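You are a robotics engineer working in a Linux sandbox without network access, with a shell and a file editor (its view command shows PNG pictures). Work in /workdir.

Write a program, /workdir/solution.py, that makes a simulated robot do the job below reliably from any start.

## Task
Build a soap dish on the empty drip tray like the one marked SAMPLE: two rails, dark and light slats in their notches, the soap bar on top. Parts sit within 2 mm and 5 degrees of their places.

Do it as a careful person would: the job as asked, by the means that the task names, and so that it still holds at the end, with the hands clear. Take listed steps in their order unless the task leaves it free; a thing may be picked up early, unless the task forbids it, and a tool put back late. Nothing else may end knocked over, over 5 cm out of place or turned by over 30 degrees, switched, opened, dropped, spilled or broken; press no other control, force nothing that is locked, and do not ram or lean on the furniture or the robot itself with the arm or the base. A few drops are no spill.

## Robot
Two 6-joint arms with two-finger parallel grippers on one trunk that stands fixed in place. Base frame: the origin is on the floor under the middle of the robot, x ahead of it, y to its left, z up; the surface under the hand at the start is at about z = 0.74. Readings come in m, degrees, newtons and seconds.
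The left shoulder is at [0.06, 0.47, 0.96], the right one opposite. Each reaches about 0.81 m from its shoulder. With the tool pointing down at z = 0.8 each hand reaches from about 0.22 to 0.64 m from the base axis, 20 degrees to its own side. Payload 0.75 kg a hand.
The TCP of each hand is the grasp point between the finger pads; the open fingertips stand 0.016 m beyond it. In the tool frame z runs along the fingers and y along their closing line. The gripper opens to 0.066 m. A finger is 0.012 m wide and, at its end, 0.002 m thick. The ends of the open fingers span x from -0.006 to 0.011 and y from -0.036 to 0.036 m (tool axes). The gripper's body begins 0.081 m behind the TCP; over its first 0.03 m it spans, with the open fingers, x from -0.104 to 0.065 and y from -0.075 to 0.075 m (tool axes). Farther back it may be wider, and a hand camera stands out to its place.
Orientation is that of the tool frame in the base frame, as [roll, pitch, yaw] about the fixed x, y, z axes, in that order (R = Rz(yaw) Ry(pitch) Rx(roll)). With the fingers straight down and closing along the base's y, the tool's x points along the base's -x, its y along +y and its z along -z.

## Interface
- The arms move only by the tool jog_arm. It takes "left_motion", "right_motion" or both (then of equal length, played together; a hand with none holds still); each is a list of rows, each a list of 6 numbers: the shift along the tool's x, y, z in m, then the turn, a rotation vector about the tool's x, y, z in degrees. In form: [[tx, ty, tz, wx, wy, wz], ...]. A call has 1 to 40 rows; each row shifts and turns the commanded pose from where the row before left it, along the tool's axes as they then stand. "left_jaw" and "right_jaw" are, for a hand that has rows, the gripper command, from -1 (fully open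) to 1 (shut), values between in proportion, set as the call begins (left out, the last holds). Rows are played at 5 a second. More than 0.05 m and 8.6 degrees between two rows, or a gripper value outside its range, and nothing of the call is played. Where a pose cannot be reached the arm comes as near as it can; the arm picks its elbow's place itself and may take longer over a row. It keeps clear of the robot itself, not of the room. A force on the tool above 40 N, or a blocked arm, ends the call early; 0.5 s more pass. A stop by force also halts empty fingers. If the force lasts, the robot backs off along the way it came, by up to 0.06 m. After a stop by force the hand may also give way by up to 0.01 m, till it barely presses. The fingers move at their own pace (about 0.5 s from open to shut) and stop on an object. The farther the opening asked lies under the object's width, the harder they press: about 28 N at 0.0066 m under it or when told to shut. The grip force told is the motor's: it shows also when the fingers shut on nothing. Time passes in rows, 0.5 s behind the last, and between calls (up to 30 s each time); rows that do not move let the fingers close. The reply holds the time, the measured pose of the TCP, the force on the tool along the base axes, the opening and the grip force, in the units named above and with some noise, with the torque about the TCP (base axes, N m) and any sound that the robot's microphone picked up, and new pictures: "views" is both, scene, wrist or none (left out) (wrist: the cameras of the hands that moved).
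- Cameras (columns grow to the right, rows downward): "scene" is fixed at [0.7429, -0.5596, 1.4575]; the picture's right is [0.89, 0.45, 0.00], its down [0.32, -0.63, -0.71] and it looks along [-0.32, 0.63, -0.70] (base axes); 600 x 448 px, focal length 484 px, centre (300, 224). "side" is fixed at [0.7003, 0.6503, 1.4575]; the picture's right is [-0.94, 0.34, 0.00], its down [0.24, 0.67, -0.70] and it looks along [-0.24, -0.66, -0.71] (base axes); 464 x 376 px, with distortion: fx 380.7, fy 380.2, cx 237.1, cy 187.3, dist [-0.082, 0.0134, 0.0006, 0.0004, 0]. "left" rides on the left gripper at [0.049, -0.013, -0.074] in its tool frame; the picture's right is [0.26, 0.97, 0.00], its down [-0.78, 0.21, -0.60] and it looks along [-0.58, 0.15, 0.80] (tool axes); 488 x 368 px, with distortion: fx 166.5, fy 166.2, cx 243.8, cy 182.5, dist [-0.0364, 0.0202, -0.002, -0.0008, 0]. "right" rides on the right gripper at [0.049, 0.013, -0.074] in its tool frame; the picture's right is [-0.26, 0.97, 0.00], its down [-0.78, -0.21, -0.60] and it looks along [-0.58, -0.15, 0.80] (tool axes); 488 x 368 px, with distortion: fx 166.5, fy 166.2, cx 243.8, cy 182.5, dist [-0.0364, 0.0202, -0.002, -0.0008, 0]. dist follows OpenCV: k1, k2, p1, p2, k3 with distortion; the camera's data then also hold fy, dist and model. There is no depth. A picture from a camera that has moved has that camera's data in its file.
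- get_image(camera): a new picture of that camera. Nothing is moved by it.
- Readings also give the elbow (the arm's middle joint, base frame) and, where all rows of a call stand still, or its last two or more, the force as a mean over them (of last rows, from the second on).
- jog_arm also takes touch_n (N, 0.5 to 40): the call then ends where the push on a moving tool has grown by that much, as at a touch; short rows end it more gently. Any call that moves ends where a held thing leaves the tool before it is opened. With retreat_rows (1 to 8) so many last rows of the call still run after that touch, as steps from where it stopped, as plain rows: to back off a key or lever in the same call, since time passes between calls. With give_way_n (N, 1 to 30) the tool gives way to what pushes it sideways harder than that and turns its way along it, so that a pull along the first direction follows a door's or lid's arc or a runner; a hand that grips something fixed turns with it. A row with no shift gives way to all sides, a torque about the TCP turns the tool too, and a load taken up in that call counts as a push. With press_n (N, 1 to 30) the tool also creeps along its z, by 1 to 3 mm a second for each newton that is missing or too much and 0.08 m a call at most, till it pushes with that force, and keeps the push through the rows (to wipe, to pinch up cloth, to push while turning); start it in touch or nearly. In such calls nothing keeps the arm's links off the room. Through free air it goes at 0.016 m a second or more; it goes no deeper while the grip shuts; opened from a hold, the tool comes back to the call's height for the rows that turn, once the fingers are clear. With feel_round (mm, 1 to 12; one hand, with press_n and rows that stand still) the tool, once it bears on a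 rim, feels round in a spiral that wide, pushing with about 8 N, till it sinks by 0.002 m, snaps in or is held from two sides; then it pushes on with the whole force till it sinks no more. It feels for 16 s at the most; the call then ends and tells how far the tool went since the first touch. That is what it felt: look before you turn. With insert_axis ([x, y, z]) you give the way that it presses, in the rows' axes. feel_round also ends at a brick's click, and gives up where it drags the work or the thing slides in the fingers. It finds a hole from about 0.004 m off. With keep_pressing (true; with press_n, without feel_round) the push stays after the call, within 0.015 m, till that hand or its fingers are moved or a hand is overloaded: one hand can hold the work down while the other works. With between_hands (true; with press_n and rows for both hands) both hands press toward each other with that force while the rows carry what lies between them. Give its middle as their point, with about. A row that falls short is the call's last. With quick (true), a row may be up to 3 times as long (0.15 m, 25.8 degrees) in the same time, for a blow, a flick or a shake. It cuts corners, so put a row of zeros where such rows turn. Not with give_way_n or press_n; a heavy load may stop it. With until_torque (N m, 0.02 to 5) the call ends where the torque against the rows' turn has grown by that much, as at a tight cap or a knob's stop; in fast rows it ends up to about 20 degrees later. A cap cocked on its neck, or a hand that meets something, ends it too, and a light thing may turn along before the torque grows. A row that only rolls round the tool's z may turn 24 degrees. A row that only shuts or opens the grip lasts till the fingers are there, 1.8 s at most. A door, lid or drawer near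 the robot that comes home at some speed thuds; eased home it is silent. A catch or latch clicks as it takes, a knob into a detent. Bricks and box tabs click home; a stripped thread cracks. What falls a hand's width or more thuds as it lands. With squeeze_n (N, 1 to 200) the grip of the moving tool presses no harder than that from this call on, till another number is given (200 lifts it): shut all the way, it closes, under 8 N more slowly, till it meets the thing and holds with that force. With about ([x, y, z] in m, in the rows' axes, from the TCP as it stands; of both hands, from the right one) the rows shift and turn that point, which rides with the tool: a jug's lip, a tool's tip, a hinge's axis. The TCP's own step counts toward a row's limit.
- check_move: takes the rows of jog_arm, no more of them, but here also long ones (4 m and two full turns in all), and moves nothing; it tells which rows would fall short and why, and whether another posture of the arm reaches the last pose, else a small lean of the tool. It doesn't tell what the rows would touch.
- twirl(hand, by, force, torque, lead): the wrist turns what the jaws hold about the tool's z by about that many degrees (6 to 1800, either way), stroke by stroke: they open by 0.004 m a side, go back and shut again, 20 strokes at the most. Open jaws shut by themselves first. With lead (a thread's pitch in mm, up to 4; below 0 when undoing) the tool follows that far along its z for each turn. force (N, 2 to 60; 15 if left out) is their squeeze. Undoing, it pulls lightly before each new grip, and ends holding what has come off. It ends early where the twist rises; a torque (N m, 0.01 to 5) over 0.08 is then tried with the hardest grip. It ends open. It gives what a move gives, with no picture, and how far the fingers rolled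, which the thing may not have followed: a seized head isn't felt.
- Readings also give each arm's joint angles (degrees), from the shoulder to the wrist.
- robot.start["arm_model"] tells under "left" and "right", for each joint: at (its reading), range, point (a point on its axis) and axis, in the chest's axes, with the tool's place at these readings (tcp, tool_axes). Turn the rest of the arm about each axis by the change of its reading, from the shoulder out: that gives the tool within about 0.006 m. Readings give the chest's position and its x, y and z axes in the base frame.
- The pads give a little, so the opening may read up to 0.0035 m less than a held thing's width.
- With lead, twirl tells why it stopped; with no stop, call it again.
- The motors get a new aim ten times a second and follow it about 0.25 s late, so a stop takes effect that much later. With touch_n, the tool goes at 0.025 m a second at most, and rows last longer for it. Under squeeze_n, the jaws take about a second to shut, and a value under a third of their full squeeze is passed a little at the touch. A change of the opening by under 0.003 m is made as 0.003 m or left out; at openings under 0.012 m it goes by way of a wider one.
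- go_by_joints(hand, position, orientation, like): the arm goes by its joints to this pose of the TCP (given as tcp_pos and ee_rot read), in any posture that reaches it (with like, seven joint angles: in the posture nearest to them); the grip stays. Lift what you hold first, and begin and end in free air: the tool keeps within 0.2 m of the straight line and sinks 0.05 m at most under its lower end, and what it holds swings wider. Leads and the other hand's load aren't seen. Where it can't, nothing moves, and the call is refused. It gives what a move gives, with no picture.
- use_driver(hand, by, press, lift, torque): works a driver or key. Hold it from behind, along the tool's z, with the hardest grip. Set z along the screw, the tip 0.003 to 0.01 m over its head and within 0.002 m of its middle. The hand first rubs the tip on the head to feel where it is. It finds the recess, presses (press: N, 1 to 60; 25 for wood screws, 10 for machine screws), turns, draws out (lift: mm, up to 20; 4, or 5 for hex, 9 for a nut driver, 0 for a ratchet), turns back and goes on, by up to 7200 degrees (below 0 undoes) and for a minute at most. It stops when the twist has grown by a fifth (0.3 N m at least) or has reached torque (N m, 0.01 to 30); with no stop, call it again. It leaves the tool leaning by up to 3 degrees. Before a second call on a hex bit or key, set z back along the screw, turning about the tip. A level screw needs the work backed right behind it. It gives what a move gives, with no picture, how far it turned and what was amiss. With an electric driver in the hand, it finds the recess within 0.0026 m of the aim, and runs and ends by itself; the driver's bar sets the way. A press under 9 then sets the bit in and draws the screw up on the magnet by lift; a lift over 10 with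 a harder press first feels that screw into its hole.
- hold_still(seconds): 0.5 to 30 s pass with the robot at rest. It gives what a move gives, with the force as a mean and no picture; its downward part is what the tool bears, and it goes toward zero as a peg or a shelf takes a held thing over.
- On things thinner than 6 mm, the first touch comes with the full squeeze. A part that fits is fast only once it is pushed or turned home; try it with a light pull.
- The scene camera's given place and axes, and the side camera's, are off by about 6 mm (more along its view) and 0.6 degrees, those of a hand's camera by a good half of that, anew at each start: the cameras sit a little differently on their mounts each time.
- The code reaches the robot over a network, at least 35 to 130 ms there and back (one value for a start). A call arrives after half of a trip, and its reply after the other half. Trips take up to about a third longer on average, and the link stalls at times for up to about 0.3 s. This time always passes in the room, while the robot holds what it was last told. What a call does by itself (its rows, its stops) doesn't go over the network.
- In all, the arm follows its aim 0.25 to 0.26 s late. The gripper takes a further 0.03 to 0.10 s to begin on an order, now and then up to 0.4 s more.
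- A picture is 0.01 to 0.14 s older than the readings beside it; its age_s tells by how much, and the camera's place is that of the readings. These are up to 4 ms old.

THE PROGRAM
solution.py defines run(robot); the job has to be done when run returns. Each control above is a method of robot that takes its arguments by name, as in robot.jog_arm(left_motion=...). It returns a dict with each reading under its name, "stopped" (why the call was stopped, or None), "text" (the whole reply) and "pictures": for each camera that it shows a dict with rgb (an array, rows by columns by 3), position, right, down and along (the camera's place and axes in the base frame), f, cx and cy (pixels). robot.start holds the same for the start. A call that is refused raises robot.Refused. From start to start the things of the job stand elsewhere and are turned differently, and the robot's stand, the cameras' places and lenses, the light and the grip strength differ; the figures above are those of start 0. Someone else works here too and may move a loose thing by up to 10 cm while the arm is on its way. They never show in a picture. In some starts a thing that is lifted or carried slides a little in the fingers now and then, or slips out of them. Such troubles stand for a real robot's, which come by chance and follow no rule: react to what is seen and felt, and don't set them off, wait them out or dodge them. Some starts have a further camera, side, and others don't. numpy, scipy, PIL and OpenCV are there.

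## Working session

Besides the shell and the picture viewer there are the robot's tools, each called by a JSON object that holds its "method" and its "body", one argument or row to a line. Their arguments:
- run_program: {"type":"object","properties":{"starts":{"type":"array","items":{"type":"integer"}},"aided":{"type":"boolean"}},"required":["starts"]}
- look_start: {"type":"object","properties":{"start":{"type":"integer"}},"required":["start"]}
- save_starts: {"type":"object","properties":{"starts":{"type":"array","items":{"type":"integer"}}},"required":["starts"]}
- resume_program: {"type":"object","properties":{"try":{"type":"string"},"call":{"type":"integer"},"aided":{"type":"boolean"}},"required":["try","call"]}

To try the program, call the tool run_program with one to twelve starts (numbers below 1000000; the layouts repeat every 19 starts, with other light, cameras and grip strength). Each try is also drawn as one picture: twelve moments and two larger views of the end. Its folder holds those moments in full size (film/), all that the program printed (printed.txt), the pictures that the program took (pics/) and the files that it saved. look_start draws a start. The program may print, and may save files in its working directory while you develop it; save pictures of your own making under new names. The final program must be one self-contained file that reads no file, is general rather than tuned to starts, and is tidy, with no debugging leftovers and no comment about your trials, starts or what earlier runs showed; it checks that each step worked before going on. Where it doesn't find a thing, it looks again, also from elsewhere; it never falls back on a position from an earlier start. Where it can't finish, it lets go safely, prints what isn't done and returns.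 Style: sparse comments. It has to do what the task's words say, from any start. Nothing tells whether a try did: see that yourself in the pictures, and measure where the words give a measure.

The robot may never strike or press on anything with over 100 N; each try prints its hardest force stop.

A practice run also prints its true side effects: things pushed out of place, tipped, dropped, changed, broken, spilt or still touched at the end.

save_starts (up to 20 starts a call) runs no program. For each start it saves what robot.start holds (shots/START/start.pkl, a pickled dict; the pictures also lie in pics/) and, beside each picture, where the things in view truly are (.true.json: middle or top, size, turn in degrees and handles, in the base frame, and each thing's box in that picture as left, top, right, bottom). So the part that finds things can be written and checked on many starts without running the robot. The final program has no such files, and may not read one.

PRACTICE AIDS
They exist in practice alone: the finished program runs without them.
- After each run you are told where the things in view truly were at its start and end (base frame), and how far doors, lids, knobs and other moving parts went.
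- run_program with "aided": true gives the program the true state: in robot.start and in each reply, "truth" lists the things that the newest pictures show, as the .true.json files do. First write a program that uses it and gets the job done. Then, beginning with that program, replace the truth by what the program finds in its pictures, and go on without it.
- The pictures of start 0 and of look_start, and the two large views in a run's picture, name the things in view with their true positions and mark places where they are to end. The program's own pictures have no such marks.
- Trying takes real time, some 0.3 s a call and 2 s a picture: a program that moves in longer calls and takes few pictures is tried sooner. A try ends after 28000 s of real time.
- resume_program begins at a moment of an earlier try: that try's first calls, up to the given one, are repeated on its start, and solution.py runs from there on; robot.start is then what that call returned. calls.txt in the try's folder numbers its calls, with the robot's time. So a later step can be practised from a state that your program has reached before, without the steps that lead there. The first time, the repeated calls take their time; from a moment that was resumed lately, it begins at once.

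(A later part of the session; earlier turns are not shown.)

```bash
cd /workdir; cat src/a_geom.py src/b_vis.py
```

```text
"""Builds the soap dish on the drip tray: two rails, five slats and the soap bar."""
from collections import Counter, namedtuple
from contextlib import suppress
from copy import copy
from functools import cached_property
from itertools import product

import cv2
import numpy as np
from scipy.spatial.distance import cdist
from scipy.spatial.transform import Rotation

MM = 1e-3
DEG = np.pi / 180
TABLE = 0.74


# ---------------------------------------------------------------- poses

def rot(axis, angle):
    c, s = np.cos(angle), np.sin(angle)
    return np.array({"x": [[1, 0, 0], [0, c, -s], [0, s, c]], "y": [[c, 0, s], [0, 1, 0], [-s, 0, c]],
                     "z": [[c, -s, 0], [s, c, 0], [0, 0, 1]]}[axis])


def frame(R=np.eye(3), p=(0, 0, 0)):
    T = np.eye(4)
    T[:3, :3], T[:3, 3] = R, p
    return T


def shift(x=0.0, y=0.0, z=0.0):
    return frame(p=(x, y, z))


def turn(axis, angle):
    return frame(rot(axis, angle))


def inv(T):
    return frame(T[:3, :3].T, -T[:3, :3].T @ T[:3, 3])


def apply(T, points):
    return np.asarray(points) @ T[:3, :3].T + T[:3, 3]


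def exp(v):
    return frame(cv2.Rodrigues(np.array(v[3:6], float))[0], v[:3])


def log(T):
    return np.r_[T[:3, 3], Rotation.from_matrix(T[:3, :3]).as_rotvec()]


def exp_many(V):
    T = np.tile(np.eye(4), (len(V), 1, 1))
    T[:, :3, :3], T[:, :3, 3] = Rotation.from_rotvec(V[:, 3:]).as_matrix(), V[:, :3]
    return T


def on_table(x, y, yaw, height=0.0):
    return frame(rot("z", yaw), (x, y, TABLE + height))


def heading(T):
    return np.arctan2(T[1, 0], T[0, 0])


def apart(a, b):
    return np.linalg.norm(a[:2, 3] - b[:2, 3])


def wrap(angle, period=2 * np.pi):
    return (angle + period / 2) % period - period / 2


def spread(x, y, z, rx, ry, rz):
    """Standard deviations of a pose, from millimetres and degrees."""
    return np.r_[np.array([x, y, z]) * MM, np.array([rx, ry, rz]) * DEG]


# ---------------------------------------------------------------- shapes

class Shape:
    """A box with box-shaped cuts, centred on its origin, x along its length (given in mm)."""

    def __init__(self, size, cuts=(), spacing=3.5):
        self.half = np.array(size) * MM / 2
        cuts = np.clip(np.array(cuts, float).reshape(-1, 2, 3) * MM, -self.half, self.half)
        grid = [np.unique(np.r_[-self.half[a], self.half[a], cuts[:, :, a].ravel()]) for a in range(3)]
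        mids = np.stack(np.meshgrid(*[(g[1:] + g[:-1]) / 2 for g in grid], indexing="ij"), -1)
        solid = np.ones(mids.shape[:3], bool)
        for lo, hi in cuts:
            solid &= ~((mids > lo) & (mids < hi)).all(-1)
        self.boxes = np.array([[[grid[a][i[a] + k] for a in range(3)] for k in (0, 1)]
                               for i in np.argwhere(solid)])
        edges = []
        for a in range(3):
            b, c = (a + 1) % 3, (a + 2) % 3
            cells = np.pad(solid, 1).transpose(a, b, c)
            for j, k in np.ndindex(len(grid[b]), len(grid[c])):
                around = cells[:, j:j + 2, k:k + 2].reshape(-1, 4)
                code = around @ [1, 2, 4, 8] * (around.sum(1) % 2)
                breaks = np.flatnonzero(np.diff(code))
                for i0, i1 in zip(breaks[:-1], breaks[1:]):
                    if code[i1]:
                        edge = np.zeros((2, 3))
                        edge[:, a], edge[:, b], edge[:, c] = grid[a][[i0, i1]], grid[b][j], grid[c][k]
                        edges.append(edge)
        self.edges = np.array(edges)
        self.corners = self.half * (np.array(list(np.ndindex(2, 2, 2))) * 2 - 1)
        ticks = [np.linspace(-h, h, 2 * int(2 * h / spacing / MM + 0.5) + 1)[1::2] for h in self.half]
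        skin = []
        for a, axis in enumerate(np.eye(3)):
            points = np.array(list(product(*ticks[:a], grid[a], *ticks[a + 1:])))
            below, above = (np.pad(solid, 1)[tuple(map(np.searchsorted, grid, (points + k * axis).T))] for k in (-1e-5, 1e-5))
            skin.append(np.c_[points, np.outer(below * 1 - above, axis)][below != above])
        self.skin, self.outward = np.hsplit(np.vstack(skin), 2)


RAIL_OFFSET = 27 * MM
NOTCH_PITCH = 26 * MM
NOTCH_DEPTH = 5 * MM
GROOVE_DEPTH = 8 * MM
TRAY = Shape((148, 96, 16), [[(-64.8, low, 0.2), (64.8, high, 9)] for low, high in ((-32.7, -21.3), (-16.3, 16.3), (21.3, 32.7))])
SURROUND = Shape((175.4, 123.4, 7.4), [[(-74.7, -48.7, -9), (74.7, 48.7, 9)]])
RAIL = Shape((128, 10, 20), [[(26 * k - 6.1, -9, 5), (26 * k + 6.1, 9, 11)] for k in range(-2, 3)])
SLAT = Shape((88, 11, 18), [[(27 * k - 5.7, -9, -10), (27 * k + 5.7, 9, -4)] for k in (-1, 1)])
SOAP = Shape((78, 54, 24))
SHAPES = {"tray": TRAY, "surround": SURROUND, "rail": RAIL, "slat": SLAT, "dark": SLAT, "light": SLAT, "soap": SOAP}
FLOOR = TRAY.half[2] - GROOVE_DEPTH
SLAT_BOTTOM = FLOOR + 2 * RAIL.half[2] - 2 * NOTCH_DEPTH
Body = namedtuple("Body", "kind pose")
EMPTY_TRAY = [Body("tray", np.eye(4)), Body("surround", shift(z=-4.3 * MM))]


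def placed(bodies, pose):
    return [Body(kind, pose @ at) for kind, at in bodies]


def alone(kind, quarters=0):
    return [Body(kind, turn("x", quarters * np.pi / 2))]


def slat_seats(pattern):
    return [Body(kind, shift((k - 2) * NOTCH_PITCH, 0, SLAT_BOTTOM + SLAT.half[2]) @ turn("z", np.pi / 2))
            for k, kind in enumerate(pattern)]


def stages(pattern):
    """The places in the tray's frame, in the order of the work: the slats go in from the middle outward."""
    rails = [Body("rail", shift(0, k * RAIL_OFFSET, FLOOR + RAIL.half[2])) for k in (-1, 1)]
    slats = slat_seats(pattern)
    return rails, slats[2:3], slats[1::2], slats[::4], [Body("soap", shift(z=SLAT_BOTTOM + 2 * SLAT.half[2] + SOAP.half[2]))]


DISH = [EMPTY_TRAY[0], *(body for stage in stages(["slat"] * 5) for body in stage)]


# ---------------------------------------------------------------- arm kinematics

SIDE = {"left": 1.0, "right": -1.0}
ELBOW = np.array([0.0595, 0.0, 0.3])
UPPER, BEND = np.linalg.norm(ELBOW), np.arctan2(ELBOW[0], ELBOW[2])
FORE, TOOL = 0.3, 0.1998
Q_MIN = np.array([-20, -40, 20, -110, 12, -170]) * DEG
Q_MAX = np.array([110, 68.5, 160, 110, 120, 170]) * DEG


def shoulder(side):
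    return np.array([0.06, 0.47 * side, 0.96])


def links(side, q):
    """The elbow, the wrist and the tool's pose at joint angles q."""
    R = rot("z", -side * q[0]) @ rot("y", q[1])
    elbow = shoulder(side) + R @ ELBOW
    R = R @ rot("y", q[2])
    wrist = elbow + R[:, 2] * FORE
    R = R @ rot("z", -side * q[3]) @ rot("y", q[4]) @ rot("z", -side * q[5])
    return elbow, wrist, frame(R, wrist + R[:, 2] * TOOL)


def forward(side, q):
    return links(side, q)[2]


def solve(side, T):
    """Joint angles for a tool pose, with the elbow up; beyond the arm's length the elbow comes out straight."""
    w = T[:3, 3] - T[:3, 2] * TOOL - shoulder(side)
    c = np.clip((w @ w - UPPER ** 2 - FORE ** 2) / (2 * UPPER * FORE), -1, 1)
    b = np.arccos(c)
    waist = np.arctan2(w[1], w[0])
    lift = np.arctan2(np.hypot(w[0], w[1]), w[2]) - np.arctan2(FORE * np.sin(b), UPPER + FORE * c) - BEND
    M = (rot("z", waist) @ rot("y", lift + b + BEND)).T @ T[:3, :3]
    return np.array([-side * waist, lift, b + BEND, -side * np.arctan2(M[1, 2], M[0, 2]),
                     np.arccos(np.clip(M[2, 2], -1, 1)), -side * np.arctan2(M[2, 1], -M[2, 0])])


# ---------------------------------------------------------------- vision

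# Tones: brightness, red over green and green over blue, as logarithms and against the table.
TONES = {"tray": (-0.1, -0.4, -0.38), "surround": (0.3, -0.22, -0.27), "rail": (-0.07, 0.05, 0.03), "slat": (-0.2, 0, -0.1),
         "dark": (-0.58, 0.045, -0.14), "light": (0.28, -0.07, -0.065), "soap": (0.26, -0.36, -0.17)}
TONE_DOUBT = np.array([0.3, 0.06, 0.08])
TO_TONE = np.array([[1 / 3, 1, 0], [1 / 3, -1, 1], [1 / 3, 0, -1]], np.float32)
TABLE_POINTS = np.array(list(product(np.arange(0.28, 0.8, 0.015), np.arange(-0.28, 0.33, 0.015), [TABLE])))
Fit = namedtuple("Fit", "pose agree information")
Edges = namedtuple("Edges", "points ways steps owners")


class View:
    """One picture. `pose` (camera to base) starts as given and is refined by whoever knows better."""

    def __init__(self, picture):
        u, _, vt = np.linalg.svd(np.array([picture["right"], picture["down"], picture["along"]]).T)
        self.given = frame(u @ vt, picture["position"])
        self.pose = self.given
        self.rgb = np.asarray(picture["rgb"])
        self.size = np.array(self.rgb.shape[1::-1])
        self.f = np.array([picture["f"], picture.get("fy", picture["f"])])
        self.c = np.array([picture["cx"], picture["cy"]])
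        self.k = np.array(picture.get("dist", np.zeros(5)), float)
        self.image = self.rgb.astype(np.float32)
        self.blocked = np.zeros(self.rgb.shape[:2], np.uint8)
        self.tensors = {}

    def pixels(self, P):
        """Projects points given in the camera's frame."""
        z = np.maximum(P[..., 2], 1e-3)
        x, y, k = P[..., 0] / z, P[..., 1] / z, self.k
        r = np.minimum(x * x + y * y, 4.0)
        g = 1 + r * (k[0] + r * (k[1] + r * k[4]))
        return np.stack([x * g + 2 * k[2] * x * y + k[3] * (r + 2 * x * x),
                         y * g + k[2] * (r + 2 * y * y) + 2 * k[3] * x * y], -1) * self.f + self.c

    def project(self, points):
        return self.pixels(apply(inv(self.pose), points))

    def rays(self, uv):
        """Points at unit depth behind pixels, in the base frame."""
        lens = np.array([[self.f[0], 0, self.c[0]], [0, self.f[1], self.c[1]], [0, 0, 1]])
        flat = cv2.undistortPoints(np.float64(uv).reshape(-1, 1, 2), lens, self.k)[:, 0]
        return apply(self.pose, np.c_[flat, np.ones(len(flat))])

    def index(self, uv):
        i = np.clip(np.rint(uv), 0, self.size - 1).astype(int)
        return i[..., 1], i[..., 0]

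    def shows(self, uv):
        return ((uv > 3) & (uv < self.size - 4)).all(-1) & (self.blocked[self.index(uv)] == 0)

    def block(self, points, margin=3):
        """Marks the convex hull of points (camera frame) as hidden behind the robot."""
        points = points[points[:, 2] > 2 * MM]
        if len(points) > 2:
            hull = cv2.convexHull(np.clip(self.pixels(points), -3000, 3000).astype(np.int32))
            cv2.fillConvexPoly(self.blocked, hull, 1)
            cv2.polylines(self.blocked, [hull], True, 1, 2 * margin + 1)

    @cached_property
    def tone(self):
        tone = np.log(cv2.GaussianBlur(self.image, (0, 0), 0.8) + 8) @ TO_TONE
        uv = self.project(TABLE_POINTS)
        seen = self.shows(uv)
        tone -= np.median(tone[self.index(uv[seen])] if seen.any() else tone.reshape(-1, 3), axis=0)
        small, ground = tone[::4, ::4], 0
        for width in ((0.3, 0.04, 0.07), (0.15, 0.03, 0.05)):
            weight = np.exp(-0.5 * (((small - ground) / width) ** 2).sum(2))[..., None]
            ground = cv2.GaussianBlur(small * weight, (0, 0), 6) / (cv2.GaussianBlur(weight, (0, 0), 6)[..., None] + 1e-3)
        return tone - cv2.resize(ground, tuple(self.size)).astype(np.float32)

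    @cached_property
    def teal(self):
        return np.clip((-self.tone @ [0, 1, 0.5] - 0.3) / 0.16, 0, 1)

    @cached_property
    def blue(self):
        return cv2.dilate(np.uint8((self.tone[..., 2] < -0.3) & (self.tone[..., 0] > -0.9)), np.ones((3, 3))) > 0

    @cached_property
    def wooden(self):
        """From 0 to 1: pixels that may belong to a rail or a slat."""
        bright, red, green = np.moveaxis(self.tone, 2, 0)
        apart = np.sqrt(np.where(bright < 0, bright / 0.42, bright / 0.2) ** 2 + (red / 0.08) ** 2 + (green / 0.15) ** 2)
        return np.clip(1.6 * apart - 0.6, 0, 1) * np.clip((red + 0.5 * green + 0.24) / 0.08, 0, 1)

    @cached_property
    def soapy(self):
        _, red, green = np.moveaxis(cv2.blur(self.tone, (3, 3)), 2, 0)
        stripes = np.clip((-red - 0.12) / 0.12, 0, 1) * np.clip((green + 0.32) / 0.08, 0, 1)
        return cv2.morphologyEx(stripes, cv2.MORPH_CLOSE, np.ones((7, 7), np.uint8))

    def likeness(self, tone, width):
        """From 0 to 1, for each pixel."""
        return np.exp(-0.5 * (np.maximum(abs(self.tone - tone) / width - 0.5, 0) ** 2).sum(2)).astype(np.float32)

    def along(self, points, poses):
        """Projects points that ride along each of the poses."""
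        T = inv(self.pose) @ poses
        return self.pixels(points @ np.swapaxes(T[:, :3, :3], 1, 2) + T[:, None, :3, 3])

    def cover(self, image, points, poses):
        """For each pose, the mean of the image over those points that are in sight."""
        uv = self.along(points, poses)
        seen = self.shows(uv)
        return (image[self.index(uv)] * seen).sum(1) / np.maximum(seen.sum(1), 0.6 * len(points) + 1e-6)

    def edginess(self, uv, normal, blur):
        """From -1 to 1: how much the picture at uv looks like an edge with that normal."""
        if blur not in self.tensors:
            soft = cv2.GaussianBlur(np.sqrt(self.image + 4) * 16, (0, 0), blur)
            gx, gy = (cv2.Sobel(soft, -1, *d) * (blur / 8) for d in ((1, 0), (0, 1)))
            self.tensors[blur] = np.stack([(gx * gx).sum(2), (gx * gy).sum(2), (gy * gy).sum(2)], -1)
        J = self.tensors[blur][self.index(uv)]
        nx, ny = normal[..., 0], normal[..., 1]
        square = J[..., 0] * nx * nx + 2 * J[..., 1] * nx * ny + J[..., 2] * ny * ny
        across, along = np.sqrt(np.abs(square)), np.sqrt(np.abs(J[..., 0] + J[..., 2] - square))
        return (across - along) / (across + along + 3.0) * self.shows(uv)

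    def find_edges(self, uv, normal, steps, reach):
        """For each point, the edges along its normal: their offsets, and how well (0 to 1) they suit the expected step."""
        s = np.arange(-reach - 2.25, reach + 2.26, 0.5)
        along = np.arange(-2.0, 2.1)[:, None] * (normal[:, ::-1] * [1, -1])[:, None, None]
        grid = (uv[:, None, None] + s[:, None, None] * normal[:, None, None] + along).astype(np.float32)
        profile = cv2.remap(self.image, grid.reshape(len(uv), -1, 2), None, cv2.INTER_CUBIC, borderMode=cv2.BORDER_REPLICATE)
        profile = np.maximum(profile.reshape(len(uv), len(s), 5, 3).mean(2), 0)
        g = np.linalg.norm(profile[:, 3:] - profile[:, :-3], axis=2)
        a, b, c = g[:, 1:-3], g[:, 2:-2], g[:, 3:-1]
        offsets = s[3:-4] + 0.25 + np.clip(0.25 * (a - c) / np.minimum(a - 2 * b + c, -1e-6), -0.25, 0.25)
        contrast = b * 8 / np.sqrt((profile[:, 5:-2] + profile[:, 2:-5]).mean(2) / 2 + 4)
        tone = np.log(profile + 8) @ TO_TONE / TONE_DOUBT
        size = (steps ** 2).sum(1, keepdims=True)
        lack = np.maximum(0.5 * size - ((tone[:, 7:] - tone[:, :-7]) * steps[:, None]).sum(2), 0)
        suits = np.exp(-0.5 * lack ** 2 / (1 + size + (0.15 * size) ** 2))
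        return offsets, ((b >= a) & (b > c)) * np.clip((contrast - 2) / 8, 0, 1) * suits


def unit(vectors):
    return vectors / (np.linalg.norm(vectors, axis=-1, keepdims=True) + 1e-12)


def cast(eye, targets, bodies):
    """How far beyond each target the ray from the eye first meets a body, and the tone that it should show there."""
    rays = unit(targets - eye)
    depth, tone = np.full(len(rays), 9.0), np.zeros((len(rays), 3))
    for kind, pose in bodies:
        start, ways = apply(inv(pose), eye), rays @ pose[:3, :3] + 1e-12
        hull = (SHAPES[kind].corners[[0, -1]] - start) / ways[:, None]
        which = np.flatnonzero(hull.min(1).max(1) < hull.max(1).min(1))
        t = (SHAPES[kind].boxes - start) / ways[which, None, None]
        enter = t.min(2)
        near = np.where((enter.max(2) < t.max(2).min(2)) & (enter.max(2) > 0), enter.max(2), 9.0)
        first = np.arange(len(which)), near.argmin(1)
        nearer = near[first] < depth[which]
        shade = 0.6 * (abs(pose[2, :3])[enter[first].argmax(1)] - 1)
        depth[which[nearer]], tone[which[nearer]] = near[first][nearer], TONES[kind] + np.outer(shade[nearer], (1, 0, 0))
    return depth - np.linalg.norm(targets - eye, axis=1), tone


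def in_sight(view, points, bodies):
    keep = view.shows(view.project(points))
    keep[keep] = cast(view.pose[:3, 3], points[keep], bodies)[0] > -0.3 * MM
    return keep


def normals(view, T, points, ways):
    """Pixels and picture normals of edge points; T, or a stack of them, leads into the camera's frame."""
    R, p = np.swapaxes(T[..., :3, :3], -1, -2), T[..., None, :3, 3]
    uv = view.pixels(points @ R + p)
    return uv, unit(view.pixels((points + ways * 1e-4) @ R + p) - uv)[..., ::-1] * [-1, 1]


def edge_points(view, edges, T, spacing):
    """Points along edges, evenly spaced in the picture, with their directions and their edges' numbers."""
    ends = apply(T, edges)
    depth = np.maximum(ends[..., 2], 5 * MM)
    length = np.linalg.norm(np.diff(ends[..., :2] / depth[..., None], axis=1)[:, 0], axis=1) * view.f[0]
    count = np.clip(length / spacing, length > 3.5, 60).astype(int) * (ends[..., 2].min(1) > 5 * MM)
    which = np.repeat(np.arange(len(edges)), count)
    u = (np.arange(len(which)) - np.repeat(np.cumsum(count) - count, count) + 0.5) / count[which]
    u = u * depth[which, 0] / (u * depth[which, 0] + (1 - u) * depth[which, 1])
    span = edges[which, 1] - edges[which, 0]
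    return edges[which, 0] + u[:, None] * span, unit(span), which


def visible(view, model, pose, others=(), spacing=4):
    """The edges of a model (bodies in the frame of the pose) that the view shows, with the step in tone across them."""
    bodies, eye = [*placed(model, pose), *others], view.pose[:3, 3]
    edges = [apply(at, SHAPES[kind].edges) for kind, at in model]
    points, ways, which = edge_points(view, np.concatenate(edges), inv(view.pose) @ pose, spacing)
    keep = in_sight(view, apply(pose, points), bodies)
    points, ways, owners = points[keep], ways[keep], np.repeat(range(len(edges)), list(map(len, edges)))[which[keep]]
    spots = apply(pose, points)
    aside = unit(np.cross(spots - eye, ways @ pose[:3, :3].T)) * np.linalg.norm(spots - eye, axis=1)[:, None] * 0.3 / view.f[0]
    steps = 0
    for sign in (-1, 1):
        beyond, tone = cast(eye, spots + sign * aside, bodies)
        shadow = np.minimum(beyond, spots[:, 2] - TABLE + 3 * MM)
        steps = steps + sign * (tone - np.outer((shadow > 2 * MM) & (shadow < 26 * MM), (0.2, 0, 0))) / TONE_DOUBT
    return Edges(points, ways, steps, owners)


def edge_merit(view, edges, poses, blur):
    return view.edginess(*normals(view, inv(view.pose) @ poses, *edges[:2]), blur).sum(1) / max(len(edges.points), 15)


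def climb(merit, pose, sigma, pivot, tries):
    """Random search with shrinking steps; sigma is the pose's spread in the axes of pose @ pivot."""
    rng = np.random.default_rng(0)
    pool = np.zeros((1, 6))
    for scale, blur, count in ((1.0, 2.5, tries), (0.3, 2.0, tries // 2), (0.12, 1.2, tries // 3), (0.05, 1.2, tries // 3)):
        steps = np.vstack([pool, pool[np.arange(count) % len(pool)] + rng.normal(size=(count, 6)) * sigma * scale])
        poses = pose @ pivot @ exp_many(steps) @ inv(pivot)
        order = np.argsort(0.004 * ((steps / sigma) ** 2).sum(1) - merit(poses, blur))
        pool = steps[order[:12]]
    return poses[order[0]]


def seeds(J, offsets, suits, x, sigma, reach):
    """Those of many random steps that bring the most edge points near fitting edges."""
    ticks = np.arange(-reach, reach + 0.1, 0.25)
    table = (suits[..., None] * np.exp(-0.5 * ((ticks - offsets[..., None]) / max(reach / 6, 0.8)) ** 2)).max(1)
    table[:, [0, -1]] = 0
    scatter = np.linalg.cholesky(np.linalg.inv(12 * J.T @ J / len(J) / reach ** 2 + np.diag(sigma ** -2.0)))
    steps = np.random.default_rng(0).normal(size=(4000, 6)) @ scatter.T
    merit = table[np.arange(len(J)), np.clip((steps @ J.T + reach) * 4 + 0.5, 0, len(ticks) - 1).astype(int)].mean(1)
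    return steps[np.argsort(0.003 * (((x + steps) / sigma) ** 2).sum(1) - merit)[:30]]


def fit_edges(view, edges_at, pose, sigma, pivot=np.eye(4), prior=None, reach=5, count=1):
    """Fits edges to a fraction of a pixel, from up to `reach` pixels off; sigma counts in the axes of prior @ pivot.

    Of `count` bodies, all but the first may also slide a little by themselves."""
    prior = pose if prior is None else prior
    x, slides = log(inv(prior @ pivot) @ pose @ pivot), np.zeros(2 * count - 2)
    stiffness = np.diag(np.r_[sigma, np.full(len(slides), 0.6 * MM)] ** -2.0)

    def at(x):
        return prior @ pivot @ exp(x) @ inv(pivot)

    for wide in (reach, 2, 2):
        points, ways, steps, owners = edges_at(at(x))
        if len(points) < 6:
            return Fit(at(x), 0.0, np.zeros((6, 6)))
        uv, normal = normals(view, inv(view.pose) @ at(x), points, ways)
        nudged = [at(x + d) for d in np.eye(6) * 1e-5] + [at(x) @ shift(x=1e-5), at(x) @ shift(y=1e-5)]
        J = np.stack([((view.project(apply(T, points)) - uv) * normal).sum(1) / 1e-5 for T in nudged], 1)
        J = np.hstack([J[:, :6], *(J[:, 6:] * (owners == k)[:, None] for k in range(1, count))])
        offsets, suits = view.find_edges(uv, normal, steps, wide)
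        order = np.argsort(-suits, axis=1)[:, :wide]
        offsets, suits = (np.take_along_axis(a, order, 1) for a in (offsets, suits))
        gap = uv[:, None] - uv
        across = abs((gap * normal).sum(2))
        clear = np.where(((across > 0.3) & (across < 2.5) & ((gap ** 2).sum(2) < 16)).any(1), 0.3, 1.0)
        moves = np.r_[np.zeros(6), slides][None]
        if wide > 2:
            moves = np.vstack([moves, np.pad(seeds(J[:, :6], offsets, suits, x, sigma, wide), ((0, 0), (0, len(slides))))])
        for width in (1.5, 1.2, 1.0, 0.8, 0.7, 0.6, 0.5, 0.5)[-8 if wide > 2 else -4:]:
            miss = offsets - (moves @ J.T)[..., None]
            near = suits / (1 + (miss / width) ** 2)
            which = np.arange(len(J)), near.argmax(2)
            weight = clear * near.max(2) ** 2 / (suits[which] + 1e-9)
            matrices = J.T * weight[:, None] @ J + stiffness
            moves = np.linalg.solve(matrices, ((weight * offsets[which]) @ J - stiffness[:, :6] @ x)[..., None])[..., 0]
        best = (near.max(2) @ clear - (((x + moves[:, :6]) / sigma) ** 2).sum(1)).argmax()
        x, slides = x + moves[best, :6], moves[best, 6:]
    expected = clear * np.clip(np.linalg.norm(steps, axis=1) / 1.5, 0.15, 1)
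    agree = expected @ ((abs(miss[best]) < 0.8) & (suits > 0.3)).any(1) / max(expected.sum(), 8)
    return Fit(at(x), agree, np.linalg.inv(np.linalg.inv(matrices[best])[:6, :6]) - stiffness[:6, :6])


def align(view, model, pose, sigma, others=(), pivot=np.eye(4), prior=None, reach=5):
    return fit_edges(view, lambda at: visible(view, model, at, others), pose, sigma, pivot, prior, reach, len(model))


# One finger in the tool's frame, y counted from its pad: three sharp edges and three convex lumps.
FINGER_EDGES = MM * np.array([[(10.08, 0.19, 16.63), (2.48, 0.0, 16.3)], [(-1.62, 0.26, 15.05), (-22.83, 6.08, -44.0)],
                              [(8.79, 2.62, 15.85), (13.79, 12.41, -8.2)]])
FINGER_LUMPS = [MM * np.array(lump) for lump in (
    [(10, 0, 16.6), (9, 2.6, 16), (-1, 0, 16), (-1, 2.6, 16), (-27, 7, -55), (-27, 26, -55), (20, 5, -38), (20, 25, -38)],
    [(x, y, z) for x, z in ((20, -37), (25.5, -40), (28, -46), (27, -55), (20, -60)) for y in (6, 28)],
    [(x, y, z) for x in (-25, 0, 21) for y in (7, 20, 36) for z in (-56, -68)])]


def both_fingers(points, gap):
    one = points + [0, gap / 2, 0]
    return np.concatenate([one, one * [1, -1, 1]])


def block_fingers(view, mount, gap):
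    view.block(apply(inv(mount), MM * np.array(list(product((-25, 0, 22), range(-75, 76, 15), [-73.7])))))
    for lump in FINGER_LUMPS:
        for points in np.split(both_fingers(lump, gap), 2):
            view.block(apply(inv(mount), points))


def find_mount(view, mount, gap):
    """Where the hand camera truly sits on the tool, from the outline of the open fingers, and how well they fit."""
    tool = view.pose @ inv(mount)
    points, ways, _ = edge_points(view, both_fingers(FINGER_EDGES, gap), inv(mount), 3)
    edges, sigma = Edges(points, ways, np.zeros_like(points), None), spread(4.5, 4.5, 4.5, 0.2, 0.2, 0.2)
    rough = climb(lambda poses, blur: edge_merit(view, edges, poses, blur), tool, sigma, mount, 4000)
    fit = fit_edges(view, lambda at: edges, rough, sigma, mount, tool, 3)
    return inv(fit.pose) @ view.pose, fit.agree
```

```bash
cd /workdir; cat src/c_arm.py src/d_plan.py
```

```text
# ---------------------------------------------------------------- hands

class Trouble(Exception):
    """A step did not work out."""


class NoWay(Trouble):
    """An arm has no clear way to its goal."""


OPEN = 66 * MM
# The readings' errors: six joint offsets, then the shift and turn of the arm's base against the tray.
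ERROR_SPREAD = np.r_[np.array([1.0, 0.3, 0.3, 2.5, 1.5, 3.0]) * DEG, np.array([15, 15, 2]) * MM, 1.0 * DEG]
ERROR_DRIFT = np.r_[np.array([0.02, 0.02, 0.02, 0.08, 0.08, 0.08]) * DEG, np.array([0.3, 0.3, 0.15]) * MM, 0.01 * DEG]
# What the model of the soft joints leaves open: a shift of the command, and six sags and six frictions.
TRIM_SPREAD = np.r_[np.full(3, 1.5 * MM), np.full(6, 0.15 * DEG), np.array([0.04, 0.12, 0.06, 0.04, 0.04, 0.04]) * DEG]
TRIM_DRIFT = np.r_[np.full(3, 0.2 * MM), np.array([2, 5, 4, 4, 4, 4, 1, 3, 1.5, 1, 1, 1]) * 0.01 * DEG]
REVERSAL = np.array([0.02, 0.08, 0.15, 0.05, 0.1, 0.1]) * DEG


def reachable(q):
    return bool((q >= Q_MIN).all() and (q <= Q_MAX).all())


def lag(q, way):
    """How far each joint's command has to lead it: against gravity, and against friction in the way that it goes."""
    upper, fore = np.sin(q[1] + BEND), np.sin(q[1] + q[2])
    sag = np.array([0, -0.83 * upper - 1.09 * fore, -0.22 * fore, 0, 0, 0])
    return (sag + way * np.array([0.15, 0.71 + 0.58 * upper, 0.31, 0.13, 0.17, 0.14])) * DEG


def kalman(state, doubt, miss, noise, rounds=1):
    """The state and its covariance after a measurement, given as a function of the state that ought to be zero."""
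    new = state
    for _ in range(rounds):
        left = miss(new)
        J = np.stack([(miss(new + d) - left) / 1e-6 for d in np.eye(len(state)) * 1e-6], 1)
        gain = doubt @ J.T @ np.linalg.inv(J @ doubt @ J.T + noise)
        new = state - gain @ (left + J @ (state - new))
    return new, doubt - gain @ J @ doubt


def between(a, b, share):
    """The pose that far along the straight way from a to b."""
    return a @ exp(log(inv(a) @ b) * share)


class Hand:
    """One arm, moved in true poses: the errors of its readings are learnt from pictures of the tray."""

    def __init__(self, robot, name):
        self.robot, self.name, self.side = robot, name, SIDE[name]
        self.error, self.doubt = np.zeros(10), np.diag(ERROR_SPREAD ** 2)
        self.take(robot.start)
        self.aim = self.learnt_at = self.read
        self.mount = inv(self.read) @ View(robot.start["pictures"][name]).given
        self.trim, self.trim_doubt, self.way = np.zeros(15), np.diag(TRIM_SPREAD ** 2), np.ones(6)
        self.load = self.hold = None
        self.adrift = True

    def take(self, reply):
        reading = {key[len(self.name) + 1:]: value for key, value in reply.items() if key.startswith(self.name)}
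        self.read = frame(Rotation.from_euler("xyz", reading["ee_rot"], degrees=True).as_matrix(), reading["tcp_pos"])
        self.q = solve(self.side, self.read)
        self.gap, self.posture = reading["finger_gap"], reading["joint angles"]
        self.force = np.array(reading.get("mean force", reading["ft_force"]))

    def base(self, error):
        return shift(*shoulder(self.side)) @ frame(rot("z", error[9]), error[6:9]) @ shift(*-shoulder(self.side))

    def pose_at(self, q, error=None):
        error = self.error if error is None else error
        return self.base(error) @ forward(self.side, q + error[:6])

    @property
    def pose(self):
        return self.pose_at(self.q)

    def joints(self, pose):
        q = solve(self.side, inv(self.base(self.error)) @ pose) - self.error[:6]
        return np.r_[q[:5], wrap(q[5])]

    def anchor(self):
        """Rows are relative, and the commanded pose is not told at the start or after a stop: this sets it outright."""
        aim = self.command(self.q, 0)
        angles = Rotation.from_matrix(aim[:3, :3]).as_euler("xyz", degrees=True)
        with suppress(self.robot.Refused):
            reply = self.robot.go_by_joints(hand=self.name, position=aim[:3, 3].tolist(), orientation=angles.tolist(), like=self.posture)
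            self.take(reply)
            self.aim, self.adrift = aim, bool(reply["stopped"])
            self.trim_doubt = self.trim_doubt + np.diag(TRIM_SPREAD ** 2)

    def play(self, aims, opening=None, rest=1, step=0.04, **options):
        """Leads the commanded pose through aims, given as the arm reads them."""
        rows = []
        for aim in aims:
            way = log(inv(self.aim) @ aim)
            count = int(max(np.linalg.norm(way[:3]) / step, np.linalg.norm(way[3:]) / (8.4 * DEG))) + 1
            stops = [between(self.aim, aim, k / count) for k in range(count + 1)]
            rows += [(log(inv(a) @ b) / [1, 1, 1, DEG, DEG, DEG]).tolist() for a, b in zip(stops, stops[1:])]
            self.aim = aim
        rows += [[0.0] * 6] * rest
        if opening is not None:
            options[self.name + "_jaw"] = float(np.clip(1 - 2 * opening / OPEN, -1, 1))
        for k in range(0, len(rows), 40):
            reply = self.robot.jog_arm(**{self.name + "_motion": rows[k:k + 40]}, **options)
            self.take(reply)
            if reply["stopped"] or "short by" in reply["text"]:
                self.aim, self.adrift = self.read, True
                trace("short", self, reply["stopped"] or [line for line in reply["text"].split("\n") if "short by" in line])
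                raise Trouble(f"the {self.name} arm was {reply['stopped'] or 'at the end of its reach'}")
        return reply

    def follow(self, path, opening=None, rest=1):
        """Moves through joint angles, each joint led by its friction in the way that it goes."""
        way, furthest, aims = np.where(path[0] > self.q, 1, -1), self.q, []
        for q in [self.q, *path]:
            way = np.where((q - furthest) * way < -REVERSAL, -way, way)
            furthest = np.maximum(furthest * way, q * way) * way
            aims.append(self.command(q, way))
        self.play(aims, opening, rest)
        self.way = way

    def command(self, q, way, trim=None):
        offset, sag, friction = np.split(self.trim if trim is None else trim, (3, 9))
        return shift(*offset) @ forward(self.side, q + lag(q, way) + sag + friction * way)

    def adapt(self):
        """Learns from where the arm has come to rest in free air."""
        def miss(trim):
            return log(inv(self.command(self.q, self.way, trim)) @ self.aim)

        if not self.adrift:
            doubt = self.trim_doubt + np.diag(TRIM_DRIFT ** 2)
            noise = np.diag(spread(0.8, 0.8, 0.8, 0.2, 0.2, 0.2) ** 2) * max(np.linalg.norm(miss(self.trim)[:3]) / (3 * MM), 1) ** 2
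            self.trim, self.trim_doubt = kalman(self.trim, doubt, miss, noise)

    def go(self, *poses, opening=None, step=4 * MM, rest=1):
        """Moves straight from pose to pose; one that lies inside a thing presses on it."""
        path = []
        for start, pose in zip((self.pose, *poses), poses):
            way = log(inv(start) @ pose)
            count = int(max(np.linalg.norm(way[:3]) / step, np.linalg.norm(way[3:]) / (5 * DEG))) + 1
            path += [self.joints(between(start, pose, k / count)) for k in range(1, count + 1)]
        self.follow(path, opening, rest)

    def settle(self, pose, within=None, tries=5, step=4 * MM):
        """Goes to a pose in free air, again till it is within these distances along the tool's level axes."""
        for _ in range(tries):
            self.go(pose, step=step)
            self.adapt()
            trace("lag", self, pose)
            level = turn("z", np.arctan2(-pose[0, 1], pose[1, 1]))
            if within is None or (abs(apply(inv(level), self.pose[:3, 3] - pose[:3, 3])) < np.array(within) * MM).all():
                break

    def ease(self):
        """Takes the push out of the arm, so that friction holds it when the fingers open."""
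        self.play([self.command(self.q, 0.7 * self.way)])

    def grip(self, opening, rest=3, **options):
        self.play([], opening, rest, **options)

    def holds(self):
        self.grip(0, rest=3)
        return self.gap > 4 * MM

    def look(self):
        return self.place(View(self.play([], views="wrist")["pictures"][self.name]))

    def place(self, view):
        view.pose = self.pose @ self.mount
        view.blocked[:] = 0
        block_fingers(view, self.mount, self.gap)
        return view

    def learn(self, view, fit, truth, slack):
        """A Kalman update from a fitted thing whose pose is known but for the slack; returns how it shifts the view."""
        seen = self.mount @ inv(view.pose) @ fit.pose
        noise = 2 * np.linalg.inv(fit.information + np.eye(6)) + np.diag(slack ** 2)
        moved = np.linalg.norm(log(inv(self.learnt_at) @ self.read) / spread(40, 40, 40, 15, 15, 25))
        doubt, self.learnt_at = self.doubt + np.diag((ERROR_DRIFT * (1 + moved)) ** 2), self.read
        self.error, self.doubt = kalman(self.error, doubt, lambda error: log(inv(self.pose_at(self.q, error) @ seen) @ truth), noise, 3)
        return self.pose @ self.mount @ inv(view.pose)


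# ---------------------------------------------------------------- room for the hand

def cloud(corners, spacing):
    """Points on the lines between all the corners of a convex lump (mm)."""
    corners = np.array(corners, float)
    points = np.concatenate([np.linspace(a, b, int(np.linalg.norm(b - a) / spacing) + 2)
                             for k, a in enumerate(corners) for b in corners[:k]])
    return points[np.unique(np.round(points / spacing), axis=0, return_index=True)[1]] * MM


def brick(xs, ys, zs):
    return [(x, y, z) for x in xs for y in ys for z in zs]


FINGER = np.concatenate([MM * np.array(brick((-1, 10), (0, 2.6), (16.5,))), cloud(FINGER_LUMPS[0] / MM, 7),
                         cloud(brick((-25, 27), (7, 36), (-68, -45)), 18)])
PALM = np.concatenate([cloud(brick((-25, 25), (-75, 75), (-111, -81)), 20), cloud(brick((35, 65), (-25, 25), (-95, -65)), 20),
                       cloud(brick((-30, 30), (-35, 35), (-215, -111)), 30),
                       cloud([(x, y, z) for y in (-22, 22) for x, z in ((-103, -95), (-63, -113), (-112, -117))], 12)])
TIP = np.array([4.5, 0, 16.5]) * MM
Box = namedtuple("Box", "half pose")
STAND = [Box(np.array([0.3, 0.7, 0.03]), shift(-0.11, 0, 0.81)), Box(np.array([0.1, 0.06, 0.5]), shift(-0.02, 0, 1.2)),
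         *(Box(np.array([0.1, 0.1, 0.1]), shift(0.06, y, 0.92)) for y in (-0.47, 0.47))]


def hand_points(opening):
    return np.concatenate([both_fingers(FINGER, opening), PALM])


def clearance(points, poses, boxes):
    """The least distance between the boxes and points that ride along the poses."""
    points = np.concatenate([apply(pose, points) for pose in poses])
    least = 1.0
    for half, pose in boxes:
        out = np.maximum(abs((points - pose[:3, 3]) @ pose[:3, :3]) - half, 0)
        least = min(least, np.sqrt((out * out).sum(1).min()))
    return least


def raised(pose, height):
    return shift(z=height) @ pose


def facing(way, lean):
    """The tool's axes, leaning toward a heading with the hand camera ahead."""
    return turn("z", way) @ turn("y", -lean) @ turn("x", np.pi)


def grasp(along, height, lean, roll=0.0):
    """The tool in a part's frame, the fingertips that far along it and that far above its middle."""
    return shift(along, 0, height) @ turn("x", roll) @ facing(0, lean) @ shift(*-TIP)


def lean_of(hold):
    return np.arctan2(hold[0, 2], -hold[2, 2])


def squared(hold, most=np.pi):
    """The nearest grasp that has the pads flat on the part's sides and leans by so much at most."""
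    return grasp(*apply(hold, TIP)[::2], np.clip(lean_of(hold), -most, most))


def tipped(shape, roll):
    """Tips a part over its lower long edge."""
    edge = shape.half * [0, -np.sign(roll), -1]
    return shift(*edge) @ turn("x", roll) @ shift(*-edge)


def roll_of(pose):
    return np.arctan2(pose[2, 1], pose[2, 2])


def levelled(pose):
    return pose @ turn("x", -roll_of(pose))


def ends(pose):
    return pose, pose @ turn("z", np.pi)


def nearer_end(pose, like):
    return max(ends(pose), key=lambda end: end[:3, 0] @ like[:3, 0])


def swing(side, start, goal, laps):
    """Poses that take the wrist round the shoulder and turn the tool about the vertical."""
    ends, leans = [], []
    for pose in (start, goal):
        w = pose[:3, 3] - pose[:3, 2] * TOOL - shoulder(side)
        yaw = np.arctan2(pose[1, 1], pose[0, 1])
        ends.append(np.array([np.hypot(w[0], w[1]), np.arctan2(w[1], w[0]), w[2], yaw]))
        leans.append(turn("z", -yaw) @ frame(pose[:3, :3]))
    change = ends[1] - ends[0]
    change[3] = wrap(change[3]) + 2 * np.pi * laps
    bend = np.linalg.norm(log(inv(leans[0]) @ leans[1])[3:])
    count = int(max((abs(change) / [0.035, 4 * DEG, 0.035, 7.5 * DEG]).max(), bend / (6 * DEG))) + 2
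    poses = []
    for share in np.arange(1, count + 1) / count:
        radius, azimuth, z, yaw = ends[0] + change * share
        wrist = shoulder(side) + [radius * np.cos(azimuth), radius * np.sin(azimuth), z]
        poses.append(shift(*wrist) @ turn("z", yaw) @ between(*leans, share) @ shift(z=TOOL))
    return poses


def column(pose, height):
    count = int(abs(height) / 0.025) + 1
    return [raised(pose, height * k / count) for k in range(count + 1)]


def route(hand, goal, points, boxes):
    """Joint angles along the lowest clear way to the goal: up, round and down, with pauses for the arm to catch up."""
    start, low, high = hand.pose, np.minimum(Q_MIN, hand.q) - DEG, np.maximum(Q_MAX, hand.q) + DEG

    def joined(up, across, down):
        return np.array(up[1:] + up[-1:] * 2 + across + down[-1:] + down[::-1])

    for margin in (28 * MM, 16 * MM):
        for level, laps in product(TABLE + np.array([0.062, 0.08, 0.1, 0.13, 0.17, 0.22]), (0, 1, -1)):
            up, down = (column(pose, max(level - pose[2, 3], 0)) for pose in (start, goal))
            across = swing(hand.side, up[-1], down[-1], laps)
            path = joined(*([hand.joints(pose) for pose in poses] for poses in (up, across, down)))
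            if (path >= low).all() and (path <= high).all() and abs(np.diff(path, axis=0)).max() < 30 * DEG:
                if clearance(points, across, boxes) > margin:
                    return path
        up, down = (column(pose, max(TABLE + 0.24 - pose[2, 3], 0)) for pose in (start, goal))
        up, down = ([q for q in map(hand.joints, poses) if q[2] > Q_MIN[2] - DEG] for poses in (up, down))
        aloft = np.r_[min((up[-1][0] + down[-1][0]) / 2, 45 * DEG), 15 * DEG, 85 * DEG]
        for stops in ([up[-1], down[-1]], [up[-1], np.r_[aloft, up[-1][3:]], np.r_[aloft, down[-1][3:]], down[-1]]):
            across = [q for a, b in zip(stops, stops[1:]) for q in np.linspace(a, b, int(abs(b - a).max() / (4 * DEG)) + 2)[1:]]
            if clearance(points, [hand.pose_at(q) for q in across], boxes) > margin:
                return joined(up, across, down)
    raise NoWay(f"the {hand.name} arm has no clear way")
```

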